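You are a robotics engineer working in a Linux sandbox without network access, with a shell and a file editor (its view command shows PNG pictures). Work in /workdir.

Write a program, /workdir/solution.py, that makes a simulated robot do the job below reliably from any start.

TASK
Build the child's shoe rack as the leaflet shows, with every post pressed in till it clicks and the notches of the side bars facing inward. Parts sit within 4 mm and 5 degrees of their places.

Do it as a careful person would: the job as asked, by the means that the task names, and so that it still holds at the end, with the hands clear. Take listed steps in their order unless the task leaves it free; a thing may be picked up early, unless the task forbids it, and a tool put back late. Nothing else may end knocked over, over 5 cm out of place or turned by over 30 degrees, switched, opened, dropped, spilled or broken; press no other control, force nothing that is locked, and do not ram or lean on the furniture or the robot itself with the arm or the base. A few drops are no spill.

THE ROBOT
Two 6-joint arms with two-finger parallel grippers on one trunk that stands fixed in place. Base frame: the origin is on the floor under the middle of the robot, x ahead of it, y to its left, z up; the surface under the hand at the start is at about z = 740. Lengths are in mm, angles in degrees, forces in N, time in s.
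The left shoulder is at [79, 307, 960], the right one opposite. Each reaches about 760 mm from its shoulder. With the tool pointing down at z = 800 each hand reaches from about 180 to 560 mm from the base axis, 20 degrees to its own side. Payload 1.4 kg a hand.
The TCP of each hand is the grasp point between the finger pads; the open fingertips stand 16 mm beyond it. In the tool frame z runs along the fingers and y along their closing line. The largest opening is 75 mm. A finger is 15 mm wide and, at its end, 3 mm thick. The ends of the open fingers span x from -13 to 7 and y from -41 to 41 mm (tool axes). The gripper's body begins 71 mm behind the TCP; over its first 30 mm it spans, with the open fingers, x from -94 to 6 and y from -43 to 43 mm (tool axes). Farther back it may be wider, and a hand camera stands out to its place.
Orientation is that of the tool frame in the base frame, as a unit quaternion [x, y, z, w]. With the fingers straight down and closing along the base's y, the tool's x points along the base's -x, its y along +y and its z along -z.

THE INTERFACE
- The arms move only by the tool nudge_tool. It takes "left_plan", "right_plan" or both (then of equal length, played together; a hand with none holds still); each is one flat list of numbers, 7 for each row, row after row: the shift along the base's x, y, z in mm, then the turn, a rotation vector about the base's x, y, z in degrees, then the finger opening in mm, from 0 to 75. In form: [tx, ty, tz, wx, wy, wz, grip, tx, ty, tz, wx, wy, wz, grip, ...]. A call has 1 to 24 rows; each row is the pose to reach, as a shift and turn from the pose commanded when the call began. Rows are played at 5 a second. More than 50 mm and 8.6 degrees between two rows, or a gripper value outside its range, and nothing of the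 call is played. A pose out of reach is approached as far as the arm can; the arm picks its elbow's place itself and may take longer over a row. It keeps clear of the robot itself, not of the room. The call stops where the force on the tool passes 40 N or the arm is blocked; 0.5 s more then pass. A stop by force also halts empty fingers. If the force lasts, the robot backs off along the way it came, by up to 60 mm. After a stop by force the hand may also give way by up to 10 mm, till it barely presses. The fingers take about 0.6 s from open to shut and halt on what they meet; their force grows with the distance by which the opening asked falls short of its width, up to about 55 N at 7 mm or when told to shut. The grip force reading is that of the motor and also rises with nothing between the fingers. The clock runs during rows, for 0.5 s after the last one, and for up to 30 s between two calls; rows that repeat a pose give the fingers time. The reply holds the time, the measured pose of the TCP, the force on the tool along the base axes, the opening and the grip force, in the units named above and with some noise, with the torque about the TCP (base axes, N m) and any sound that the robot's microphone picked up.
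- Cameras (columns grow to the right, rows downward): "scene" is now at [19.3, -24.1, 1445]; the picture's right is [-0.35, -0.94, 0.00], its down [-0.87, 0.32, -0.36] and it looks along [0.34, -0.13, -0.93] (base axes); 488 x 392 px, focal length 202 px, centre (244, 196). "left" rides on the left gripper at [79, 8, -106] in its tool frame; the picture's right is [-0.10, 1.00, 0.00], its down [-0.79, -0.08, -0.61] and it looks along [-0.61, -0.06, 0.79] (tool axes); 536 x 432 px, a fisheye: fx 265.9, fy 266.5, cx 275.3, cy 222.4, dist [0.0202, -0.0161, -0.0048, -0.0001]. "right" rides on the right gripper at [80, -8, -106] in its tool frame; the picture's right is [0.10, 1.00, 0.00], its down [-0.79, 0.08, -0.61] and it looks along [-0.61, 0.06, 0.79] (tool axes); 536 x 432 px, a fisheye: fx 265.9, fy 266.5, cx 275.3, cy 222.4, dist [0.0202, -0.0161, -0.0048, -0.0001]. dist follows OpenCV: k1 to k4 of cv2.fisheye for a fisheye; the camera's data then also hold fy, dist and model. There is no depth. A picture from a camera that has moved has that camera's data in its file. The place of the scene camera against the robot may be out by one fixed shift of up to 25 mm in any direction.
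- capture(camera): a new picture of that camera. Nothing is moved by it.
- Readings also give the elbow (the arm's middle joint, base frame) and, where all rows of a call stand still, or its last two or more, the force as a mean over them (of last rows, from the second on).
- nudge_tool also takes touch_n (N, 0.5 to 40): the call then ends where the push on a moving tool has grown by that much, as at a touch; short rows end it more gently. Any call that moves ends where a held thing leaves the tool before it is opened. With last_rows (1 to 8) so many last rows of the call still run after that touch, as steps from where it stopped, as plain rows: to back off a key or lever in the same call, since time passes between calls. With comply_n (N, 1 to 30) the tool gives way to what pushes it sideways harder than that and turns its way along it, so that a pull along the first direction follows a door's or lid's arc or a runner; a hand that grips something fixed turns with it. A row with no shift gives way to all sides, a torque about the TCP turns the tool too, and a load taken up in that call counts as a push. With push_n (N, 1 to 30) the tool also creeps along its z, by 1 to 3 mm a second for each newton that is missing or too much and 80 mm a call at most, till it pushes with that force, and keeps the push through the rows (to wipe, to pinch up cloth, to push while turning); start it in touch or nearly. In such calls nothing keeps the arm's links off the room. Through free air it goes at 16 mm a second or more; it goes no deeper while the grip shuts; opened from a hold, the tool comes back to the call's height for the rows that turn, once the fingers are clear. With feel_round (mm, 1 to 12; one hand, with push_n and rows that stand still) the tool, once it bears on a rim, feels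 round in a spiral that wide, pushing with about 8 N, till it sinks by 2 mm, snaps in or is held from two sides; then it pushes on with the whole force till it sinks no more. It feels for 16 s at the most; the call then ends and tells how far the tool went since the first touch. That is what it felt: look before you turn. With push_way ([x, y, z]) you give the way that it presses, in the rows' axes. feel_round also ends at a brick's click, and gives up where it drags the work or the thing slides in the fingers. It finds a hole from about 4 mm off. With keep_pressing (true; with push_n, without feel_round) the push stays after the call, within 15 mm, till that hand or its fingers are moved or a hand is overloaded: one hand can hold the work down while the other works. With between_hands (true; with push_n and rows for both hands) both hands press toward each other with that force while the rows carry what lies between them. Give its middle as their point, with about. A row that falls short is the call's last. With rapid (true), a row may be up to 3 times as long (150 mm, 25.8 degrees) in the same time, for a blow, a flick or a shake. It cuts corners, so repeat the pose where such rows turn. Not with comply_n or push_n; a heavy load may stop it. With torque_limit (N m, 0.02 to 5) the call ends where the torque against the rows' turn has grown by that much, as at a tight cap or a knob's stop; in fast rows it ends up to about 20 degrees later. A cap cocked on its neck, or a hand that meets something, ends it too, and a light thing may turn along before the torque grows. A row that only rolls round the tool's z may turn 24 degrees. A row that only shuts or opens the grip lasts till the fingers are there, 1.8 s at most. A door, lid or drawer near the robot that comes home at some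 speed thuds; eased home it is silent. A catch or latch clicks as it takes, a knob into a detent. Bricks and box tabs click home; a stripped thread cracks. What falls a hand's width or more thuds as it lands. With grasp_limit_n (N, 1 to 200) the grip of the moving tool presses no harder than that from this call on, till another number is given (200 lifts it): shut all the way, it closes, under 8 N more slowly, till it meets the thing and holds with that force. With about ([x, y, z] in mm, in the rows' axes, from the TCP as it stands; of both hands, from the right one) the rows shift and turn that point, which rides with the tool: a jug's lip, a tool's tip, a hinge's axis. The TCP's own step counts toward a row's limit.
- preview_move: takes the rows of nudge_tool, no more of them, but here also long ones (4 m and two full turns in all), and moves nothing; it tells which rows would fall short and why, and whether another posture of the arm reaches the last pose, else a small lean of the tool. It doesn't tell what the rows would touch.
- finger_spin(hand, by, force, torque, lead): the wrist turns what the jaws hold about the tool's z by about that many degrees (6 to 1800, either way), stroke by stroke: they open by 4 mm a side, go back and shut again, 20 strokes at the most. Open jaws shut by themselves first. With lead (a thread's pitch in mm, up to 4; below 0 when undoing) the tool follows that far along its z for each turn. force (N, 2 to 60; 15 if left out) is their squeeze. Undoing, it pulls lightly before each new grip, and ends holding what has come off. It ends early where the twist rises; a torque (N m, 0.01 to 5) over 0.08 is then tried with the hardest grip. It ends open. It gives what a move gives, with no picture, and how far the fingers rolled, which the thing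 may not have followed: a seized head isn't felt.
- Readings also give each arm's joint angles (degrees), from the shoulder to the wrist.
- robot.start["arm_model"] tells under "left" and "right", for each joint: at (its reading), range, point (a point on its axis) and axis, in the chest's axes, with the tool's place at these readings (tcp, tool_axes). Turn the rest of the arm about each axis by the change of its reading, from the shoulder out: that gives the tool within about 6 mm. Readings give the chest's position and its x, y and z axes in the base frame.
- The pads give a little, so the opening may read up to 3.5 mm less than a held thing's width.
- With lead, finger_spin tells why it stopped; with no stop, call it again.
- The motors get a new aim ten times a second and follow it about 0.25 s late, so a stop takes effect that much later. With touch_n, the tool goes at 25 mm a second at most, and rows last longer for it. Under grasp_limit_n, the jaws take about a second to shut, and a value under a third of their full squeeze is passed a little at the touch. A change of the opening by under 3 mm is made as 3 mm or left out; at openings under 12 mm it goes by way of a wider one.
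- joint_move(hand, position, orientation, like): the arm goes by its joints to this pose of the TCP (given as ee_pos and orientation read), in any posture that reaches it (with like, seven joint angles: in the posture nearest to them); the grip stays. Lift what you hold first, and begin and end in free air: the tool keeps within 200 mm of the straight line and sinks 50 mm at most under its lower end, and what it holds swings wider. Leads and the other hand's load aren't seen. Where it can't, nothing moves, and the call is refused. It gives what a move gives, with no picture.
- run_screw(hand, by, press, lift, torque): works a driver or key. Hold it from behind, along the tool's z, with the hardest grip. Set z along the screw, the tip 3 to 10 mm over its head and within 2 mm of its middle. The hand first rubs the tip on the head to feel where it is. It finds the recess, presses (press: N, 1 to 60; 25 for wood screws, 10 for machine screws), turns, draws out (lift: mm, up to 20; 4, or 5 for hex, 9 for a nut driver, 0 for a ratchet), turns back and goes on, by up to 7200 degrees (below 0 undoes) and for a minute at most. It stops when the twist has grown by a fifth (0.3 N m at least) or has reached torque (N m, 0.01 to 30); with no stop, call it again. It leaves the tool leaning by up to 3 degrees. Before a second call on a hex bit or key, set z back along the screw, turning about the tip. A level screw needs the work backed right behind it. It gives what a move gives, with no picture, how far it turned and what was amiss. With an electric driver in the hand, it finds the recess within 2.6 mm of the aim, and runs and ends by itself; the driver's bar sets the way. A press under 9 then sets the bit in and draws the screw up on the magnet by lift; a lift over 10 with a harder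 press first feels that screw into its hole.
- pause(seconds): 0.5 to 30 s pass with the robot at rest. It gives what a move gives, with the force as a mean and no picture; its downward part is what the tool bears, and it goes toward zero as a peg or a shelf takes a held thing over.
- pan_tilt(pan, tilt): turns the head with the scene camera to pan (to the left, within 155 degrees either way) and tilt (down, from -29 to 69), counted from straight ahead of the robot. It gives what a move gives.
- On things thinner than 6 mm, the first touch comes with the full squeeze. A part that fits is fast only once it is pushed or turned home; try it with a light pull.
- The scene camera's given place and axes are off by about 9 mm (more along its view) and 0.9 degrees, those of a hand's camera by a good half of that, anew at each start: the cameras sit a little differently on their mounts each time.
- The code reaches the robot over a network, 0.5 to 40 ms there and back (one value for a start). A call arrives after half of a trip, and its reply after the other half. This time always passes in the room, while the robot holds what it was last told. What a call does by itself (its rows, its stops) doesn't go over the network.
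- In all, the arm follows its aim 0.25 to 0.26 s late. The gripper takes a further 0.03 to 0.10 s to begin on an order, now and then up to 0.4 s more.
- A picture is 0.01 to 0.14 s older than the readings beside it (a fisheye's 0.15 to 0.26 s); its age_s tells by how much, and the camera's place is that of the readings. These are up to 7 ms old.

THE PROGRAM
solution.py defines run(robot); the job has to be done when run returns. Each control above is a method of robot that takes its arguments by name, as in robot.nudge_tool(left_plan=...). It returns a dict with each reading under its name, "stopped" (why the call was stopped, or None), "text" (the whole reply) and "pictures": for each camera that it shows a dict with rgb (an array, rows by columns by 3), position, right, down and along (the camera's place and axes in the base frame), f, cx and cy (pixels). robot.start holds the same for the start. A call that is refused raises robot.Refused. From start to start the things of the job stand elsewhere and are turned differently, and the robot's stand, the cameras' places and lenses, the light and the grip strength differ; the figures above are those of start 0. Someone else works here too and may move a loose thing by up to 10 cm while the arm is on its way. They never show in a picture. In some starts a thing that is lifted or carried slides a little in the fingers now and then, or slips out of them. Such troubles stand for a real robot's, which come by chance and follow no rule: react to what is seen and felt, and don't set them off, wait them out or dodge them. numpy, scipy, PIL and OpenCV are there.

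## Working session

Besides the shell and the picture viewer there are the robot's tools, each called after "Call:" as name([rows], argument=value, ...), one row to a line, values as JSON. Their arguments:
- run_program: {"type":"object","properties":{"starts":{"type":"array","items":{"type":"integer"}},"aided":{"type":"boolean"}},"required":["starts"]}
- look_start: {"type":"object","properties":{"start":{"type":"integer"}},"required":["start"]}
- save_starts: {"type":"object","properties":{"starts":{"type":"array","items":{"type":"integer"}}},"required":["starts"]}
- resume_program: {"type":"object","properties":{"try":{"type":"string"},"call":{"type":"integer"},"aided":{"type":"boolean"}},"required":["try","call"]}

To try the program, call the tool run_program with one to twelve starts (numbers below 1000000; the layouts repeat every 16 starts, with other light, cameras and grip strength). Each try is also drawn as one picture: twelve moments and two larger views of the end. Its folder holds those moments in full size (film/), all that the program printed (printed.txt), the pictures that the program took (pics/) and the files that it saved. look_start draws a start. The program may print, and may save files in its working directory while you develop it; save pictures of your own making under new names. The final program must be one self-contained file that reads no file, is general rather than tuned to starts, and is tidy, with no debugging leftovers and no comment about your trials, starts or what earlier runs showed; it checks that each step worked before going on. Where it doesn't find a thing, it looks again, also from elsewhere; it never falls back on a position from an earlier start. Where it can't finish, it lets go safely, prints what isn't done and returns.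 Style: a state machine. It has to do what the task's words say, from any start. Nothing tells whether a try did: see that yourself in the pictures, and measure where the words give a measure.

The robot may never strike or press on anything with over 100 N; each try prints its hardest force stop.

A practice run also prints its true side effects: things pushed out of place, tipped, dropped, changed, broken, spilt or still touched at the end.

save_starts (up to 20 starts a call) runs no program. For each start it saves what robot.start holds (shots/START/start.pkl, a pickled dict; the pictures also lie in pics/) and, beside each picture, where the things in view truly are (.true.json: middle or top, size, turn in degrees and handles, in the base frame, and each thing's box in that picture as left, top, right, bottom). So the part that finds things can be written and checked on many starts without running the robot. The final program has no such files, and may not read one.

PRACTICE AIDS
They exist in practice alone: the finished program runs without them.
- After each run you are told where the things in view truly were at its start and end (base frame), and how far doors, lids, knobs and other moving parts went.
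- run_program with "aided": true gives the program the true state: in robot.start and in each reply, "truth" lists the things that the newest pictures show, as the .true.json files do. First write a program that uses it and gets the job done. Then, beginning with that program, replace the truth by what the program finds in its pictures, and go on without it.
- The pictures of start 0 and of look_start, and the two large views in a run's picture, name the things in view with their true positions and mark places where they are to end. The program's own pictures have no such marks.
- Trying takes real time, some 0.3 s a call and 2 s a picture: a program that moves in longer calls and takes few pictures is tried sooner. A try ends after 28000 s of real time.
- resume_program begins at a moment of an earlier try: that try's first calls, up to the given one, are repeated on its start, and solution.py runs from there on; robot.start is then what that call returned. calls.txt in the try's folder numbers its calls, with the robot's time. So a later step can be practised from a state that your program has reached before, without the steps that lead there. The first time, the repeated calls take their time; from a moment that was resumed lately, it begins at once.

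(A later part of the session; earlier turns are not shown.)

View /workdir/v/a.png

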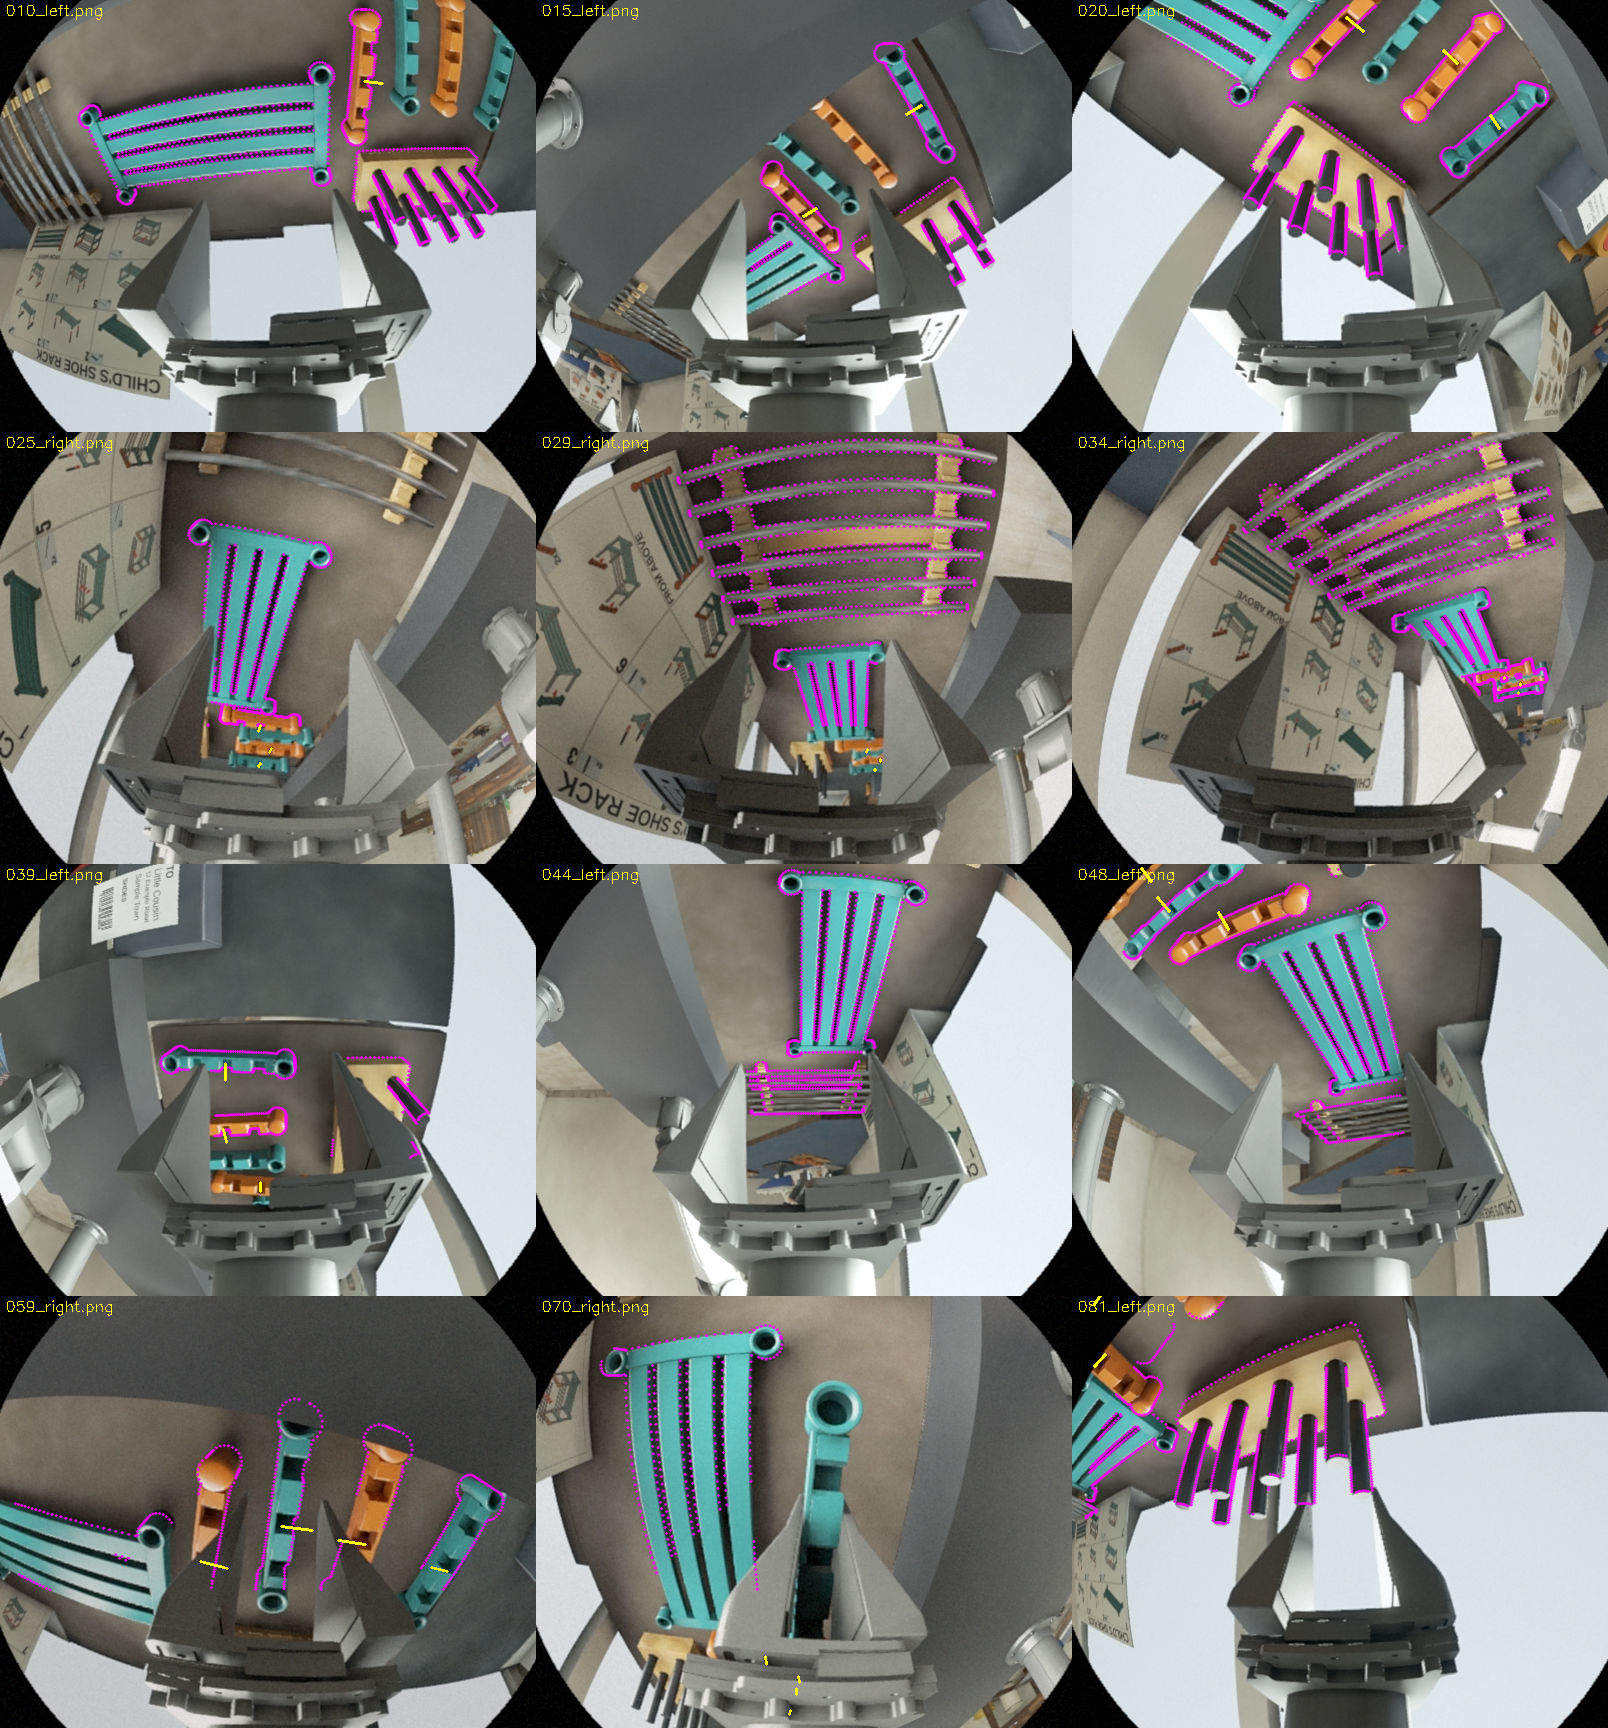

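```bash
cd /workdir/dev && sed -n '/def fit_known/,/def tell_flip/p' ../src/d_sight.py; cat > t154.py <<'EOF'
from t153 import *
job,_=survey(35,304,10); b=job.belief; f=folder('35.304'); st=pickle.load(open('/workdir/shots/304/start.pkl','rb'))
M={h:inv(b.kin[h].forward(Arm(job.robot,h,Belief(st),{}).q))@cam(st['pictures'][h]) for h in HANDS}
for t in b.of(POST,*BARS): b.lose(t)
rail=min(b.of(RAIL),key=lambda t:abs(t.pose[1,3]+438)); ims=[]; log=[]
for x in sorted((x for x in glob.glob(f+'/pics/*.png') if number(x.replace(os.path.dirname(x),''))>50),key=lambda x:number(x.replace(os.path.dirname(x),''))):
    h=x[:-4].split('_')[-1]; p=json.load(open(x[:-4]+'.json')); p['rgb']=cv2.imread(x)[:,:,::-1]
    b.moved(h,b.kin[h].inverse(cam(p)@inv(M[h])),np.zeros(6),40.); b.moved(OTHER[h],b.kin[OTHER[h]].inverse(job.PARKS[OTHER[h]]),np.zeros(6),75.)
    v=job.sight.view(h,p); job.sight.follow_all(v,[b.shelf,b.things[1],b.things[2]]); rail.misses=0; s=rail.seen
    fit=job.sight.follow(v,rail)
    if fit: log.append(f'{os.path.basename(x)[:5]}:{fit.share:.2f}/{fit.count}'+'!'*rail.misses)
    if rail.misses: im=overlay(job.sight,v,[rail],1); cv2.putText(im,os.path.basename(x),(5,15),0,.5,(0,255,255),1); ims.append(im)
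print(*log); mont(ims[:9],'/workdir/v/a.png',3,1)
EOF
python t154.py | tail -1
```

```text
    def fit_known(self, view, thing):
        """Fits a thing near where it is believed to be; if that goes poorly, allows for greater errors where it helps."""
        def attempt():
            X = inv(belief.camera(view.name)) @ belief.where(thing)
            doubt = belief.doubt(thing, belief.camera_moves(view.name))
            return self.fit(view, thing.kind, X, doubt, surroundings, thing.hand == view.name)
        belief, surroundings = self.belief, self.surroundings(view.name, [thing])
        fit, narrow = attempt(), belief.P.copy()
        poor = 0.35 if thing.kind.round else 0.75
        if not fit or fit.count < 25 or fit.share > poor or thing.kind.round and thing.base or view.name in ("scene", thing.hand):
            return fit
        belief.jolt(view.name, 2.5)
        belief.unsettle(thing.base or thing, 2)
        wider = attempt()
        if wider and wider.share > 0.55 and wider.share * min(wider.count, fit.count) > (fit.share + 0.15) * fit.count:
            return wider
        belief.P = narrow
        return fit

    def follow(self, view, thing):
        """Refines a known thing's pose, and counts whether it was seen or missed.

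        A rail in the air or in its notches mirrors too much to be of use.
        """
        belief = self.belief
        if thing.kind is RAIL and (thing.hand or thing.built):
            return None
        fit = self.fit_known(view, thing)
        if fit and fit.share > self.least_share(thing):
            belief.observe_thing(view.name, thing, fit)
            thing.seen, thing.misses = thing.seen + 1, 0
            if thing.kind in BARS and thing.odds[0] < thing.odds[1:].max() + 2:
                self.tell_flip(view, thing, fit.pose)
        elif fit and fit.count > (90 if thing.kind is SHELF else 25) and (fit.share < 0.35 or thing.misses):
            thing.misses += 1
        return fit

    @staticmethod
    def least_share(thing):
        """How much of its outline a thing has to show. A shelf that is off by one slat still shows over half of it."""
        return max(0.5, 0.78 - 0.02 * thing.misses) if thing.kind is SHELF and thing.misses else 0.5

    def follow_all(self, view, things):
        """Follows the things, the largest in the picture first and rods last, since the first steady the camera's pose."""
        back = inv(self.belief.camera(view.name))

        def prominence(thing):
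            P = apply(back @ self.belief.where(thing), thing.kind.shape.points)
            size = np.sum(view.shows(P) * thing.kind.shape.step / norm(P))
            return not thing.kind.round, size * (0.3 if thing.kind in STORES else 1)
        return {thing: self.follow(view, thing) for thing in sorted(things, key=prominence, reverse=True)}

    def follow_known(self, view):
        """Follows all things. Where several are missed at once, it is the arm that is not where it was believed to be."""
        belief = self.belief
        misses = {thing: thing.misses for thing in belief.known()}
        fits = self.follow_all(view, misses)
        missed = [t.misses > misses[t] for t, fit in fits.items() if fit and not (t.base or t.hand or t.kind.round)]
        if sum(missed) > 1 and np.mean(missed) >= 0.5:
            belief.distrust(view.name)
            for thing in misses:
                thing.misses = misses[thing]
            self.follow_all(view, misses)

    def tell_flip(self, view, bar, X):
127_r:0.90/40 137_r:0.83/39 164_r:0.86/73 168_r:0.89/73 196_l:0.58/86 202_l:0.57/86 225_r:0.77/77 229_l:0.73/53 232_r:0.73/76 233_l:0.76/53 236_l:0.66/53 243_l:0.69/53 257_l:0.39/20 279_r:0.79/60 303_r:0.63/42 324_r:0.76/54 345_l:0.58/32 420_l:0.35/53! 455_l:0.36/46 459_l:0.34/46! 516_l:0.47/75 520_l:0.42/74 544_r:0.92/40 549_l:0.51/98 554_r:0.91/43 555_l:0.52/98 558_l:0.28/98! 565_l:0.31/98! 569_r:0.66/98 583_l:0.17/20 591_l:0.09/18 606_r:0.62/65 629_r:0.81/67
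```

```bash
cd /workdir; cat > dev/t155.py <<'EOF'
import sys; sys.path.insert(0,'/workdir')
from mont import mont
import cv2,glob
ims=[]
for n in sys.argv[2].split(','):
    f=glob.glob(f'/workdir/runs/{sys.argv[1]}/pics/{int(n):03d}_*.png')[0]
    im=cv2.imread(f); cv2.putText(im,f.split('/')[-1],(5,15),0,.5,(0,255,255),1); ims.append(im)
mont(ims,'/workdir/v/a.png',3,1)
EOF
python dev/t155.py 035_start301 627,632,637,650,657,664,678,682,686,694,708,712; sed -n '555,660p' runs/035_start301/calls.txt | awk '{printf "%s:%s%s ", $1,$2,substr($4,1,1)}'
```

```text
555:830.0n 556:830.1p 557:835.2n 558:835.7p 559:841.1n 560:843.6n 561:844.6p 562:844.7c 563:847.0n 564:848.9n 565:850.5n 566:852.0n 567:853.5n 568:854.7n 569:856.6n 570:857.0p 571:862.4n 572:864.5n 573:865.5p 574:865.5c 575:867.9n 576:869.0n 577:870.9n 578:872.0p 579:872.0c 580:872.4p 581:878.0n 582:880.0n 583:881.0p 584:881.0c 585:883.3n 586:885.5n 587:887.6n 588:889.7n 589:891.7n 590:891.7p 591:893.4n 592:893.7p 593:899.0n 594:900.0n 595:901.0p 596:901.0c 597:903.5n 598:905.5n 599:907.2n 600:907.5p 601:910.2n 602:911.2p 603:911.3c 604:913.5n 605:914.7n 606:916.6n 607:916.9p 608:922.0n 609:923.0p 610:923.0c 611:925.3n 612:927.4n 613:929.6n 614:931.5n 615:933.0n 616:934.6n 617:936.1n 618:937.2n 619:939.0n 620:939.4p 621:944.8n 622:945.8p 623:945.8c 624:946.1p 625:949.2n 626:950.2p 627:950.2c 628:950.4p 629:954.1n 630:955.2p 631:955.2c 632:957.5n 633:958.6n 634:960.5n 635:960.9p 636:966.5n 637:968.2n 638:969.2p 639:969.2c 640:971.5n 641:973.4n 642:975.0n 643:976.5n 644:978.0n 645:979.2n 646:980.9n 647:981.0p 648:986.0n 649:986.0p 650:989.9n 651:990.9p 652:991.0c 653:991.3p 654:995.0n 655:996.1p 656:996.1c 657:996.6p 658:1000.1n 659:1000.1p 660:1002.9n 
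```

View /workdir/v/a.png

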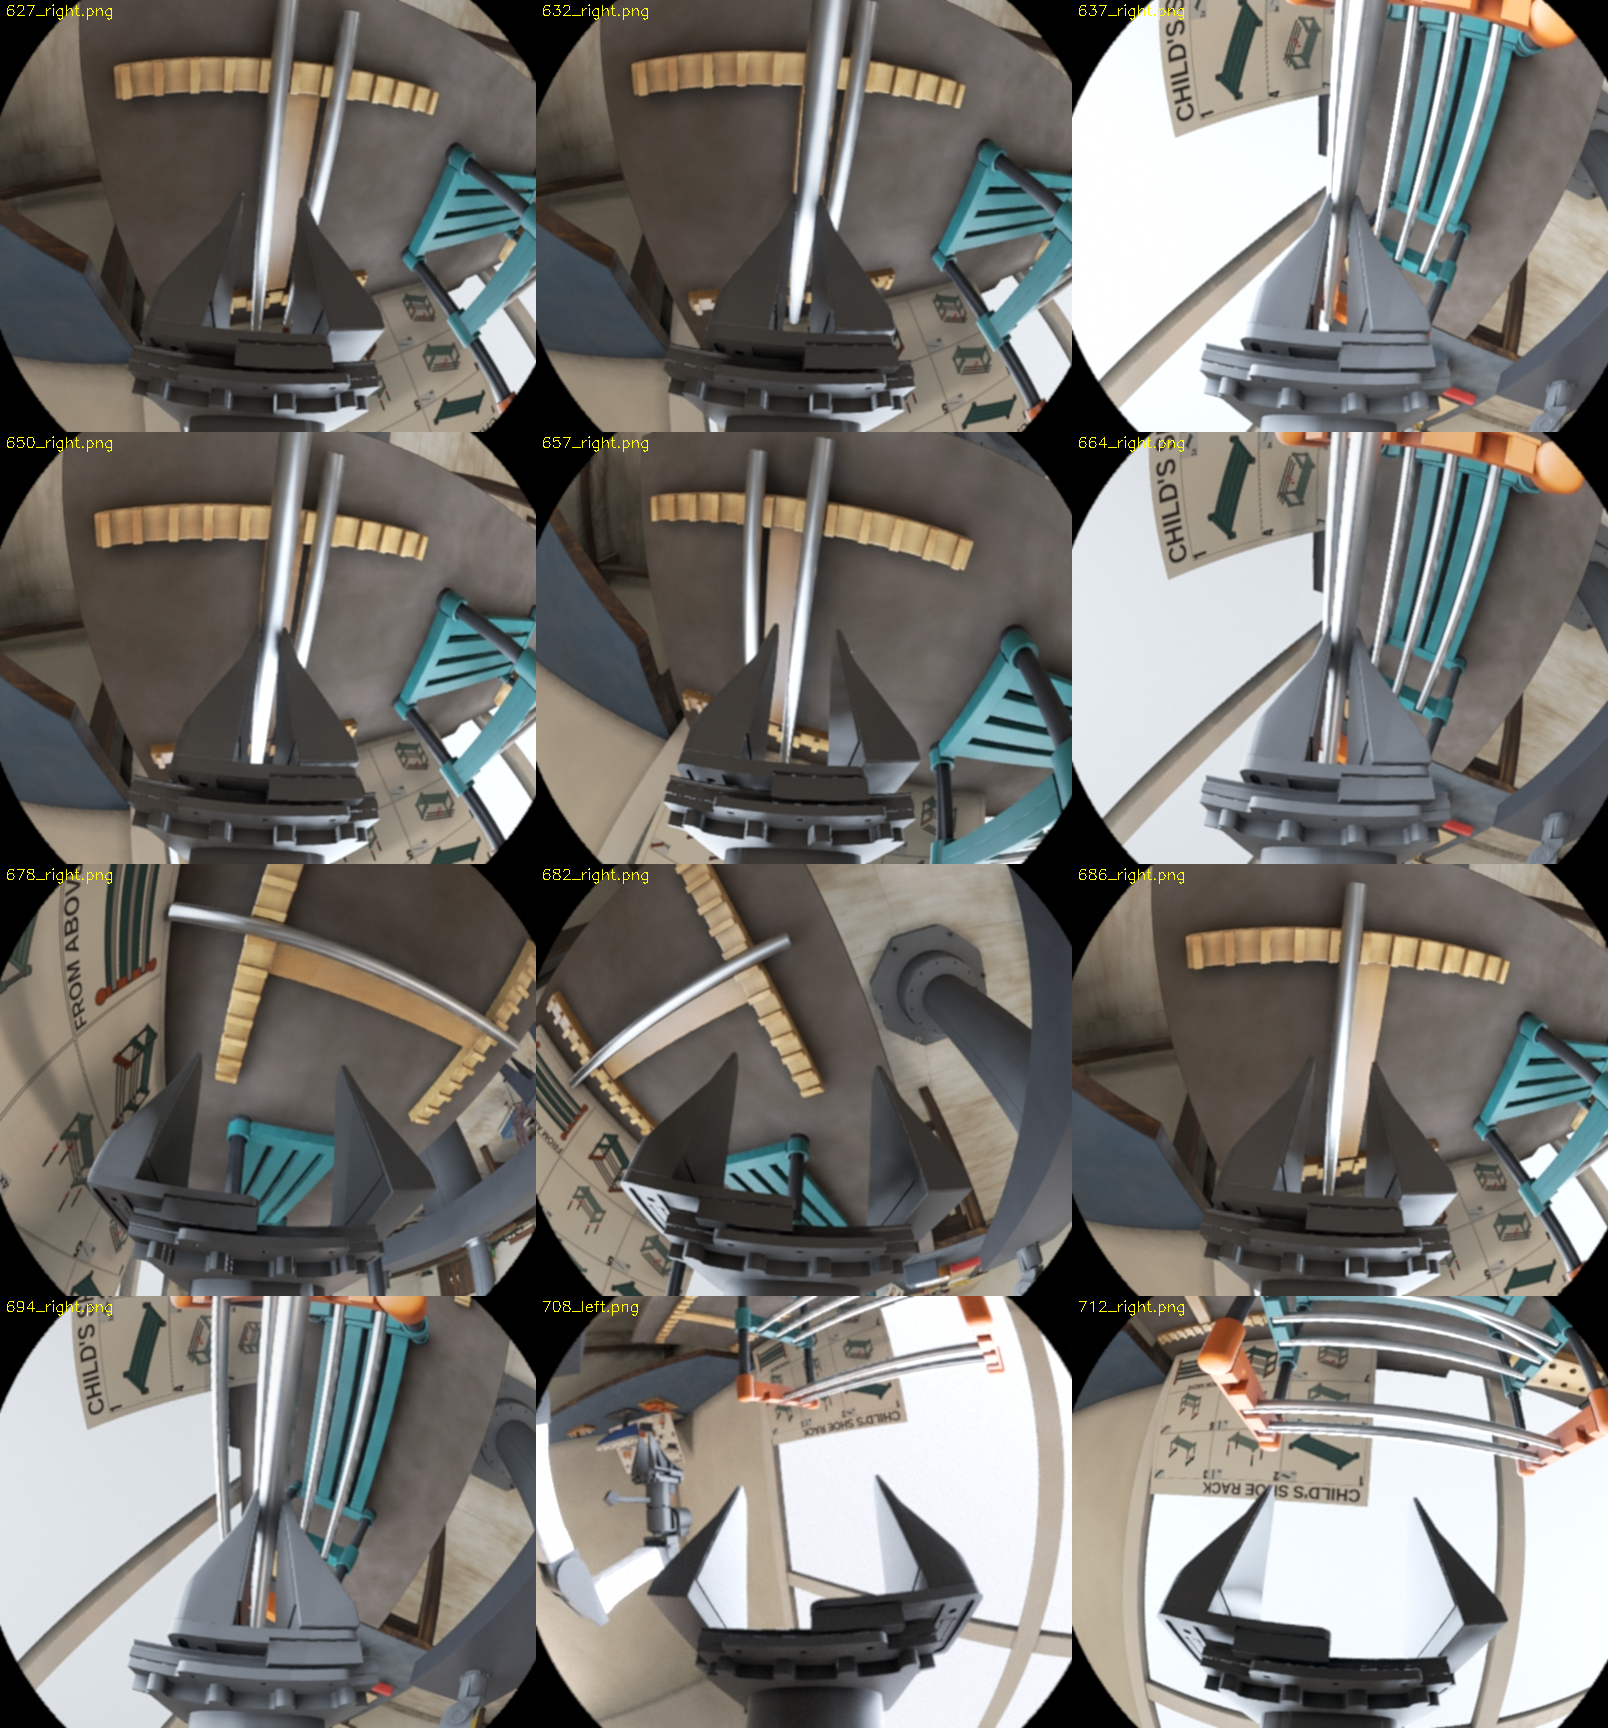

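```bash
cd /workdir; cat dev/trace.py | head -70; cat dev/slide.py; grep -A9 " lay:" runs/033_start21*/trace.txt | cut -c1-190 | head -40
```

```text
np.set_printoptions(precision=1, suppress=True, linewidth=200)
NAMES = {'rail holder': HOLDER, 'bottom shelf': SHELF, 'rack post': POST, 'rack rail': RAIL, 'middle side bar': MIDDLE_BAR, 'top side bar': TOP_BAR}
LOG = open('trace.txt', 'w', buffering=1)
def log(*a): print(*a, file=LOG)
TIMES = collections.Counter()
class Proxy:
    def __init__(s, robot): s.robot, s.start, s.Refused, s.n, s.last, s.truth = robot, robot.start, robot.Refused, 0, None, None
    def __getattr__(s, name):
        def call(**kw):
            s.n += 1; t0 = time.time()
            r = getattr(s.robot, name)(**kw); TIMES[name] += time.time() - t0; TIMES[name + ' n'] += 1
            if r.get('truth'): s.truth = r['truth']
            if name == 'capture': s.last = r
            elif name == 'preview_move':
                if 'every row' not in r['text']: log('      PREVIEW', r['text'])
            else:
                ex = [l for l in r['text'].split('\n') if not l.startswith(('left_', 'right_', 'chest', 'head', 't:', 'truth')) and 'joints allow' not in l]
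                h = next((h for h in HANDS if h + '_plan' in kw), None)
                if h: log('      #%d t=%.0f' % (s.n, r['t']), h, len(kw[h + '_plan']) // 7, 'rows', np.array(r[h + '_ee_pos']), 'F', np.array(r[h + '_contact_force']), 'w', r[h + '_grip_width'], ' | '.join(ex)[:400])
            return r
        return call
def overlay(sight, view, fits, s=1.5):
    b = sight.belief; img = cv2.resize((255 * (view.rgb / 255) ** .8)[:, :, ::-1].astype(np.uint8), None, fx=s, fy=s, interpolation=cv2.INTER_CUBIC)
    for t in b.known():
        X = inv(b.camera(view.name)) @ b.where(t); P, o = sight.outline(view, t.kind, X, sight.surroundings(view.name, [t]))
        for u in (view.pixels(apply(X, P)) + .5) * s - .5: cv2.circle(img, tuple(np.round(u * 16).astype(int)), 10, (255, 0, 255), -1, cv2.LINE_AA, 4)
        if t.kind in BARS:
            u = (view.pixels(apply(X, [[0, 0, 34], [22, 0, 34]])) * s).astype(int); cv2.line(img, tuple(u[0]), tuple(u[1]), (0, 255, 255), 1)
        if fits.get(t) and len(P):
            u = (view.pixels(apply(X, P.mean(0))) * s).astype(int); cv2.putText(img, '%d' % (100 * fits[t].share), tuple(u), 0, .45, (0, 255, 0), 1)
    return img
def truth_errors(job):
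    b, out = job.belief, []
    def mid(t): return apply(b.where(t), t.kind.shape.ball[:3] * (t.kind is not SHELF) + [0, 0, 13 * (t.kind is SHELF)])
    for t in [b.shelf] + ([job.move.part] if job.move else []) + ([b.things[2]] if job.seat.kind is RAIL else []):
        c = [np.array(x['centre']) for x in job.robot.truth or [] if NAMES.get(x['name']) is t.kind]
        if t.pose is not None and c: d = min((mid(t) - x for x in c), key=norm); out.append(f'{t.kind.name} {d}')
    return '; '.join(out)
FITS = {}
_follow, _look, _press, _hover = Sight.follow, Job.look, Arm.press, Job.hover
def follow(s, view, t):
    FITS[t] = f = _follow(s, view, t); return f
def look(s, hand):
    n = s.robot.n + 1; FITS.clear(); dump_obj(s, f'snaps/look{n:03d}.pkl'); t0 = time.process_time()
    v = _look(s, hand); b = s.belief
    log(f'    look #{n} {hand} {time.process_time() - t0:.1f}s known {len(b.known())}', ' '.join(f'{t.kind.name[:2]}{b.things.index(t)}:{f.share * 100:.0f}/{f.count}' for t, f in FITS.items() if f), '|', truth_errors(s))
    p = s.move and s.move.part
    if p and p.hand and s.move.action == 'fit': log('       misfit', s.misfit(p, b.shelf.pose @ s.seat.pose).ravel(), 'unsure %.2f' % s.unsure(p))
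    if s.robot.truth: pickle.dump(s.robot.truth, open(f'snaps/truth{n:03d}.pkl', 'wb'))
    if p and p.built and p is s.seat.part and p.kind in BARS: log('       seat misfit', s.misfit(p, b.shelf.pose @ s.seat.pose).ravel(), 'unsure z %.2f' % s.unsure(p, [2]))
    cv2.imwrite(f'over/{n:03d}.jpg', overlay(s.sight, v, FITS)); return v
def press(s, q, point, force): log('     press', force); _press(s, q, point, force)
def hover(s, place, *a):
    _hover(s, place, *a); log('       hovered', s.misfit(s.move.part, s.belief.shelf.pose @ place).ravel())
_vote, _height = Sight.vote_on_rail, Job.height
def vote(s, view, rail, place):
    r = _vote(s, view, rail, place); log('       vote', apply(inv(s.belief.shelf.pose), place[:3, 3]), '%.2f %.2f' % tuple(r)); return r
def height(s, *a):
    r = _height(s, *a); log('       height %.1f' % r); return r
Sight.vote_on_rail, Job.height = vote, height
Sight.follow, Job.look, Arm.press, Job.hover = follow, look, press, hover
def wrap(name, f):
    def state(s):
        m = s.move
        if name not in ('recover',) or True: dump_obj(s, f'snaps/state{s.robot.n:03d}_{name}.pkl')
        log(f'#{s.robot.n} {name}: {s.seat.name}', (m.hand, round(float(m.cost), 1), m.tool[:3, 3], m.tool[:3, 2]) if m and name in ('pick', 'fit', 'lay', 'hand_over', 'set_down') else '')
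        try: return f(s)
        except Trouble as t: log('  TROUBLE', t); raise
    setattr(Job, name, state)
for _n in STATES: wrap(_n, getattr(Job, _n))
# practice only: spoils the belief about a held rail, to exercise the recovery
SPOIL = {'lower middle rail': 'odd', 'upper middle rail': 'z'}
_pick = Job.pick
def pick(s):
    r = _pick(s); part = s.move.part
    if part.kind is RAIL and s.seat.name in SPOIL:
        how = SPOIL.pop(s.seat.name); odd = int(s.robot.start['left_ee_pos'][0] * 10) % 2
        if how == 'z' or odd:
            a = part.pose[:3, 2]; d = UP - a * (a @ UP)
            part.pose = shifted(part.pose, -13 * unit(d)); log('SPOIL z')
    return r
Job.pick = pick
runs/033_start215/trace.txt:#292 lay: lower far rail ('right', 1.1, array([468.6, -58.3, 878.5]), array([ 0.3,  0. , -1. ]))
runs/033_start215/trace.txt-      #294 t=435 left 14 rows [ 295.9  471.5 1023.9] F [ 0.9 -0.5 -2.2] w 45.6 
runs/033_start215/trace.txt-      #296 t=440 right 24 rows [465.9 -48.7 934.6] F [4.8 4.  1. ] w 10.6 
runs/033_start215/trace.txt-      #297 t=441 right 1 rows [465.9 -48.6 934.7] F [5.7 4.1 0.4] w 10.6 
runs/033_start215/trace.txt-    look #298 right 0.2s known 21 sh0:100/301 to13:100/20 po6:77/18 po5:70/34 ra20:94/85 | shelf [ 2.1 -2.3 -0.6]; rail [ 3.3 -2.2 -1. ]
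runs/033_start215/trace.txt-       misfit [ -0.5  -8.6 -48.4  -0.1  -8.1 -65. ] unsure 4.94
runs/033_start215/trace.txt-      #300 t=444 right 8 rows [464.8 -49.4 912.1] F [6.2 5.5 0.4] w 10.6 
runs/033_start215/trace.txt-       hovered [  0.1  -1.4 -22.8   1.5  -1.3 -22.5]
runs/033_start215/trace.txt-      #301 t=446 right 7 rows [465.  -48.9 889.2] F [0.  0.5 1.3] w 10.6 
runs/033_start215/trace.txt-       height 1.9
--
runs/033_start215/trace.txt:#313 lay: lower middle rail ('right', 1.0, array([428.5, -17. , 866.1]), array([ 0.3,  0. , -1. ]))
runs/033_start215/trace.txt-      #315 t=471 right 24 rows [423.3  -8.3 919.8] F [5.5 5.3 1.3] w 10.6 
runs/033_start215/trace.txt-      #316 t=472 right 2 rows [424.5  -6.9 920.2] F [5.6 4.4 0.3] w 10.6 
runs/033_start215/trace.txt-    look #317 right 0.2s known 21 sh0:99/225 to13:100/32 po5:66/29 ra20:95/77 | shelf [ 2.8 -2.6 -0.6]; rail [ 0.5 -3.9 12.3]
runs/033_start215/trace.txt-       misfit [  2.5  -8.6 -44.4   3.2  -8.2 -59.4] unsure 4.55
runs/033_start215/trace.txt-      #319 t=476 right 8 rows [427.4  -8.9 907.7] F [-0.1  0.2  0.9] w 10.6 
runs/033_start215/trace.txt-       hovered [ -0.6  -0.1 -29.   -0.5  -0.  -30.4]
runs/033_start215/trace.txt-      #320 t=478 right 7 rows [426.6 -10.1 886.2] F [-0.1  1.4  7. ] w 10.6 
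runs/033_start215/trace.txt-       height 8.2
runs/033_start215/trace.txt-      #322 t=480 right 7 rows [425.9 -11.4 942.4] F [ 0.1 -0.4 -3.6] w 10.6 
--
runs/033_start215/trace.txt:#343 lay: lower middle rail ('right', 1.1, array([426. , -16. , 879.4]), array([ 0.3,  0. , -1. ]))
runs/033_start215/trace.txt-      #345 t=518 right 24 rows [423.6  -7.7 937.5] F [4.9 4.9 2.3] w 10.6 
runs/033_start215/trace.txt-    look #346 right 0.2s known 21 sh0:100/236 to13:98/53 po1:85/13 po5:78/41 ra20:91/79 | shelf [ 2.6 -2.2 -0.6]; rail [ 3.7 -2.3 -0.3]
runs/033_start215/trace.txt-       misfit [ -0.5 -10.  -48.7   1.4  -9.5 -64. ] unsure 5.38
runs/033_start215/trace.txt-      #348 t=521 right 8 rows [424.1 -10.4 914.9] F [4.8 5.7 0.9] w 10.6 
runs/033_start215/trace.txt-       hovered [ -0.6  -0.7 -22.7   0.2  -0.7 -21.9]
runs/033_start215/trace.txt-      #349 t=523 right 7 rows [424.   -9.7 893.5] F [0.3 1.1 1.6] w 10.6 
runs/033_start215/trace.txt-       height 2.9
runs/033_start215/trace.txt-      #350 t=524 right 5 rows [424.8 -19.3 891.7] F [ 4.1  5.5 -0.2] w 10.6 
runs/033_start215/trace.txt-      #351 t=526 right 5 rows [423.9 -17.6 882.5] F [-3.5 -3.5 -0.7] w 10.6 
--
runs/033_start215/trace.txt:#361 lay: lower near rail ('right', 0.2, array([386.3, -21. , 878.5]), array([-0. ,  0.3, -0.9]))
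runs/033_start215/trace.txt-      #363 t=548 right 24 rows [383.2 -14.  930.3] F [5.3 3.  0.4] w 11.0 
runs/033_start215/trace.txt-      #364 t=549 right 1 rows [383.4 -13.9 930.3] F [5.  3.1 0.4] w 11.0 
runs/033_start215/trace.txt-    look #365 right 0.2s known 21 sh0:97/176 mi11:79/58 to13:97/97 to14:95/43 po1:89/18 po3:96/33 po10:106/41 po5:88/14 ra20:82/72 | shelf [ 2.  -2.4 -0.7]; rail 
runs/033_start215/trace.txt-       misfit [  0.1  -6.3 -44.6   0.6  -6.1 -56.8] unsure 3.70
runs/033_start215/trace.txt-      #367 t=552 right 8 rows [383.4 -13.4 917. ] F [ 1.  -0.2  1.8] w 11.0 
runs/033_start215/trace.txt-       hovered [ -0.9  -0.6 -27.    0.8  -0.4 -29.2]
```

```bash
cd /workdir/dev && sed -i 's|log.append(f.{os.path.basename(x)\[:5\]}:{fit.share:.2f}/{fit.count}.|log.append(f"{os.path.basename(x)[:5]}:{fit.share:.2f}/{fit.count}/{norm(fit.pose[:3,3]):.0f}"|' t154.py && python t154.py | tail -1; cat > t156.py <<'EOF'
from common import *
# how often are rods in their store missed, by distance?  (from the traces' snapshots)
import random
from t62 import replay
random.seed(1); rows=[]; t0=time.time()
L=[(f,number(a)) for f in glob.glob('/workdir/runs/031_*') for a in glob.glob(f+'/snaps/look*.pkl')]; random.shuffle(L)
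for f,n in L:
    if time.time()-t0>70: break
    run='31.'+f.split('start')[-1]
    try: job,v,F=replay(run,n)
    except Exception as e: continue
    rows+=[(t.kind is RAIL,norm(x.pose[:3,3]),x.share) for t,x in F.items() if x and t.kind.round and t.base and t.base.kind in STORES and x.count>25]
R=np.array(rows,float)
for k in (0,1):
    print('rail' if k else 'post',[(d,len(r),round(np.mean(r[:,2]<.35),2),round(np.mean(r[:,2]<.5),2)) for d in range(150,750,75) if len(r:=R[(R[:,0]==k)&(R[:,1]>d)&(R[:,1]<d+75)])])
EOF
python t156.py | sed 's/np.float64//g'
```

```text
127_r:0.90/40/261 137_r:0.83/39/247 164_r:0.86/73/437 168_r:0.89/73/437 196_l:0.58/86/454 202_l:0.57/86/453 225_r:0.77/77/306 229_l:0.73/53/492 232_r:0.73/76/289 233_l:0.76/53/491 236_l:0.66/53/491 243_l:0.69/53/490 257_l:0.39/20/564 279_r:0.79/60/195 303_r:0.63/42/184 324_r:0.76/54/204 345_l:0.58/32/661 420_l:0.35/53/660! 455_l:0.36/46/463 459_l:0.34/46/463! 516_l:0.47/75/499 520_l:0.42/74/500 544_r:0.92/40/374 549_l:0.51/98/571 554_r:0.91/43/354 555_l:0.52/98/571 558_l:0.28/98/571! 565_l:0.31/98/571! 569_r:0.66/98/324 583_l:0.17/20/603 591_l:0.09/18/594 606_r:0.62/65/216 629_r:0.81/67/186
post [(150, 50, (0.0), (0.02)), (225, 56, (0.0), (0.0)), (300, 46, (0.0), (0.0)), (375, 63, (0.0), (0.0)), (450, 26, (0.04), (0.04)), (525, 25, (0.08), (0.08)), (600, 3, (0.0), (0.0)), (675, 5, (0.0), (0.2))]
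rail [(150, 49, (0.0), (0.0)), (225, 66, (0.0), (0.0)), (300, 81, (0.0), (0.04)), (375, 50, (0.0), (0.02)), (450, 35, (0.0), (0.03)), (525, 20, (0.0), (0.0)), (600, 24, (0.0), (0.04)), (675, 6, (0.0), (0.0))]
```

```bash
cd /workdir; cat mk.sh; wc -l src/*.py; cat dev/slide.py; cat dev/ed.py
```

```text
#!/bin/bash
# usage: mk.sh [snapshot to resume from]
cd /workdir
echo "RESUME = '$1'; STATES = 'survey choose review search pick carry hand_over set_down fit lay secure press check_bar check_rails recover finish'.split()" > dev/conf.py
python build.py solution.py dev/snap.py dev/conf.py dev/trace.py $2
   234 src/a_geometry.py
   262 src/b_shapes.py
   222 src/c_belief.py
   653 src/d_sight.py
   161 src/e_room.py
   222 src/f_arm.py
   331 src/g_plan.py
   730 src/h_job.py
  2815 total
# practice only: spoils the belief about a held rail, to exercise the recovery
SPOIL = {'lower middle rail': 'odd', 'upper middle rail': 'z'}
_pick = Job.pick
def pick(s):
    r = _pick(s); part = s.move.part
    if part.kind is RAIL and s.seat.name in SPOIL:
        how = SPOIL.pop(s.seat.name); odd = int(s.robot.start['left_ee_pos'][0] * 10) % 2
        if how == 'z' or odd:
            a = part.pose[:3, 2]; d = UP - a * (a @ UP)
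            part.pose = shifted(part.pose, -13 * unit(d)); log('SPOIL z')
    return r
Job.pick = pick
def sub(path,*pairs):
    path='/workdir/'+path; s=open(path).read()
    for a,b in zip(pairs[::2],pairs[1::2]):
        if isinstance(a,tuple):
            i=s.index(a[0]); j=s.index(a[1],i); s=s[:i]+b+s[j:]
        else:
            assert s.count(a)==1,(s.count(a),a); s=s.replace(a,b)
    open(path,'w').write(s)
```

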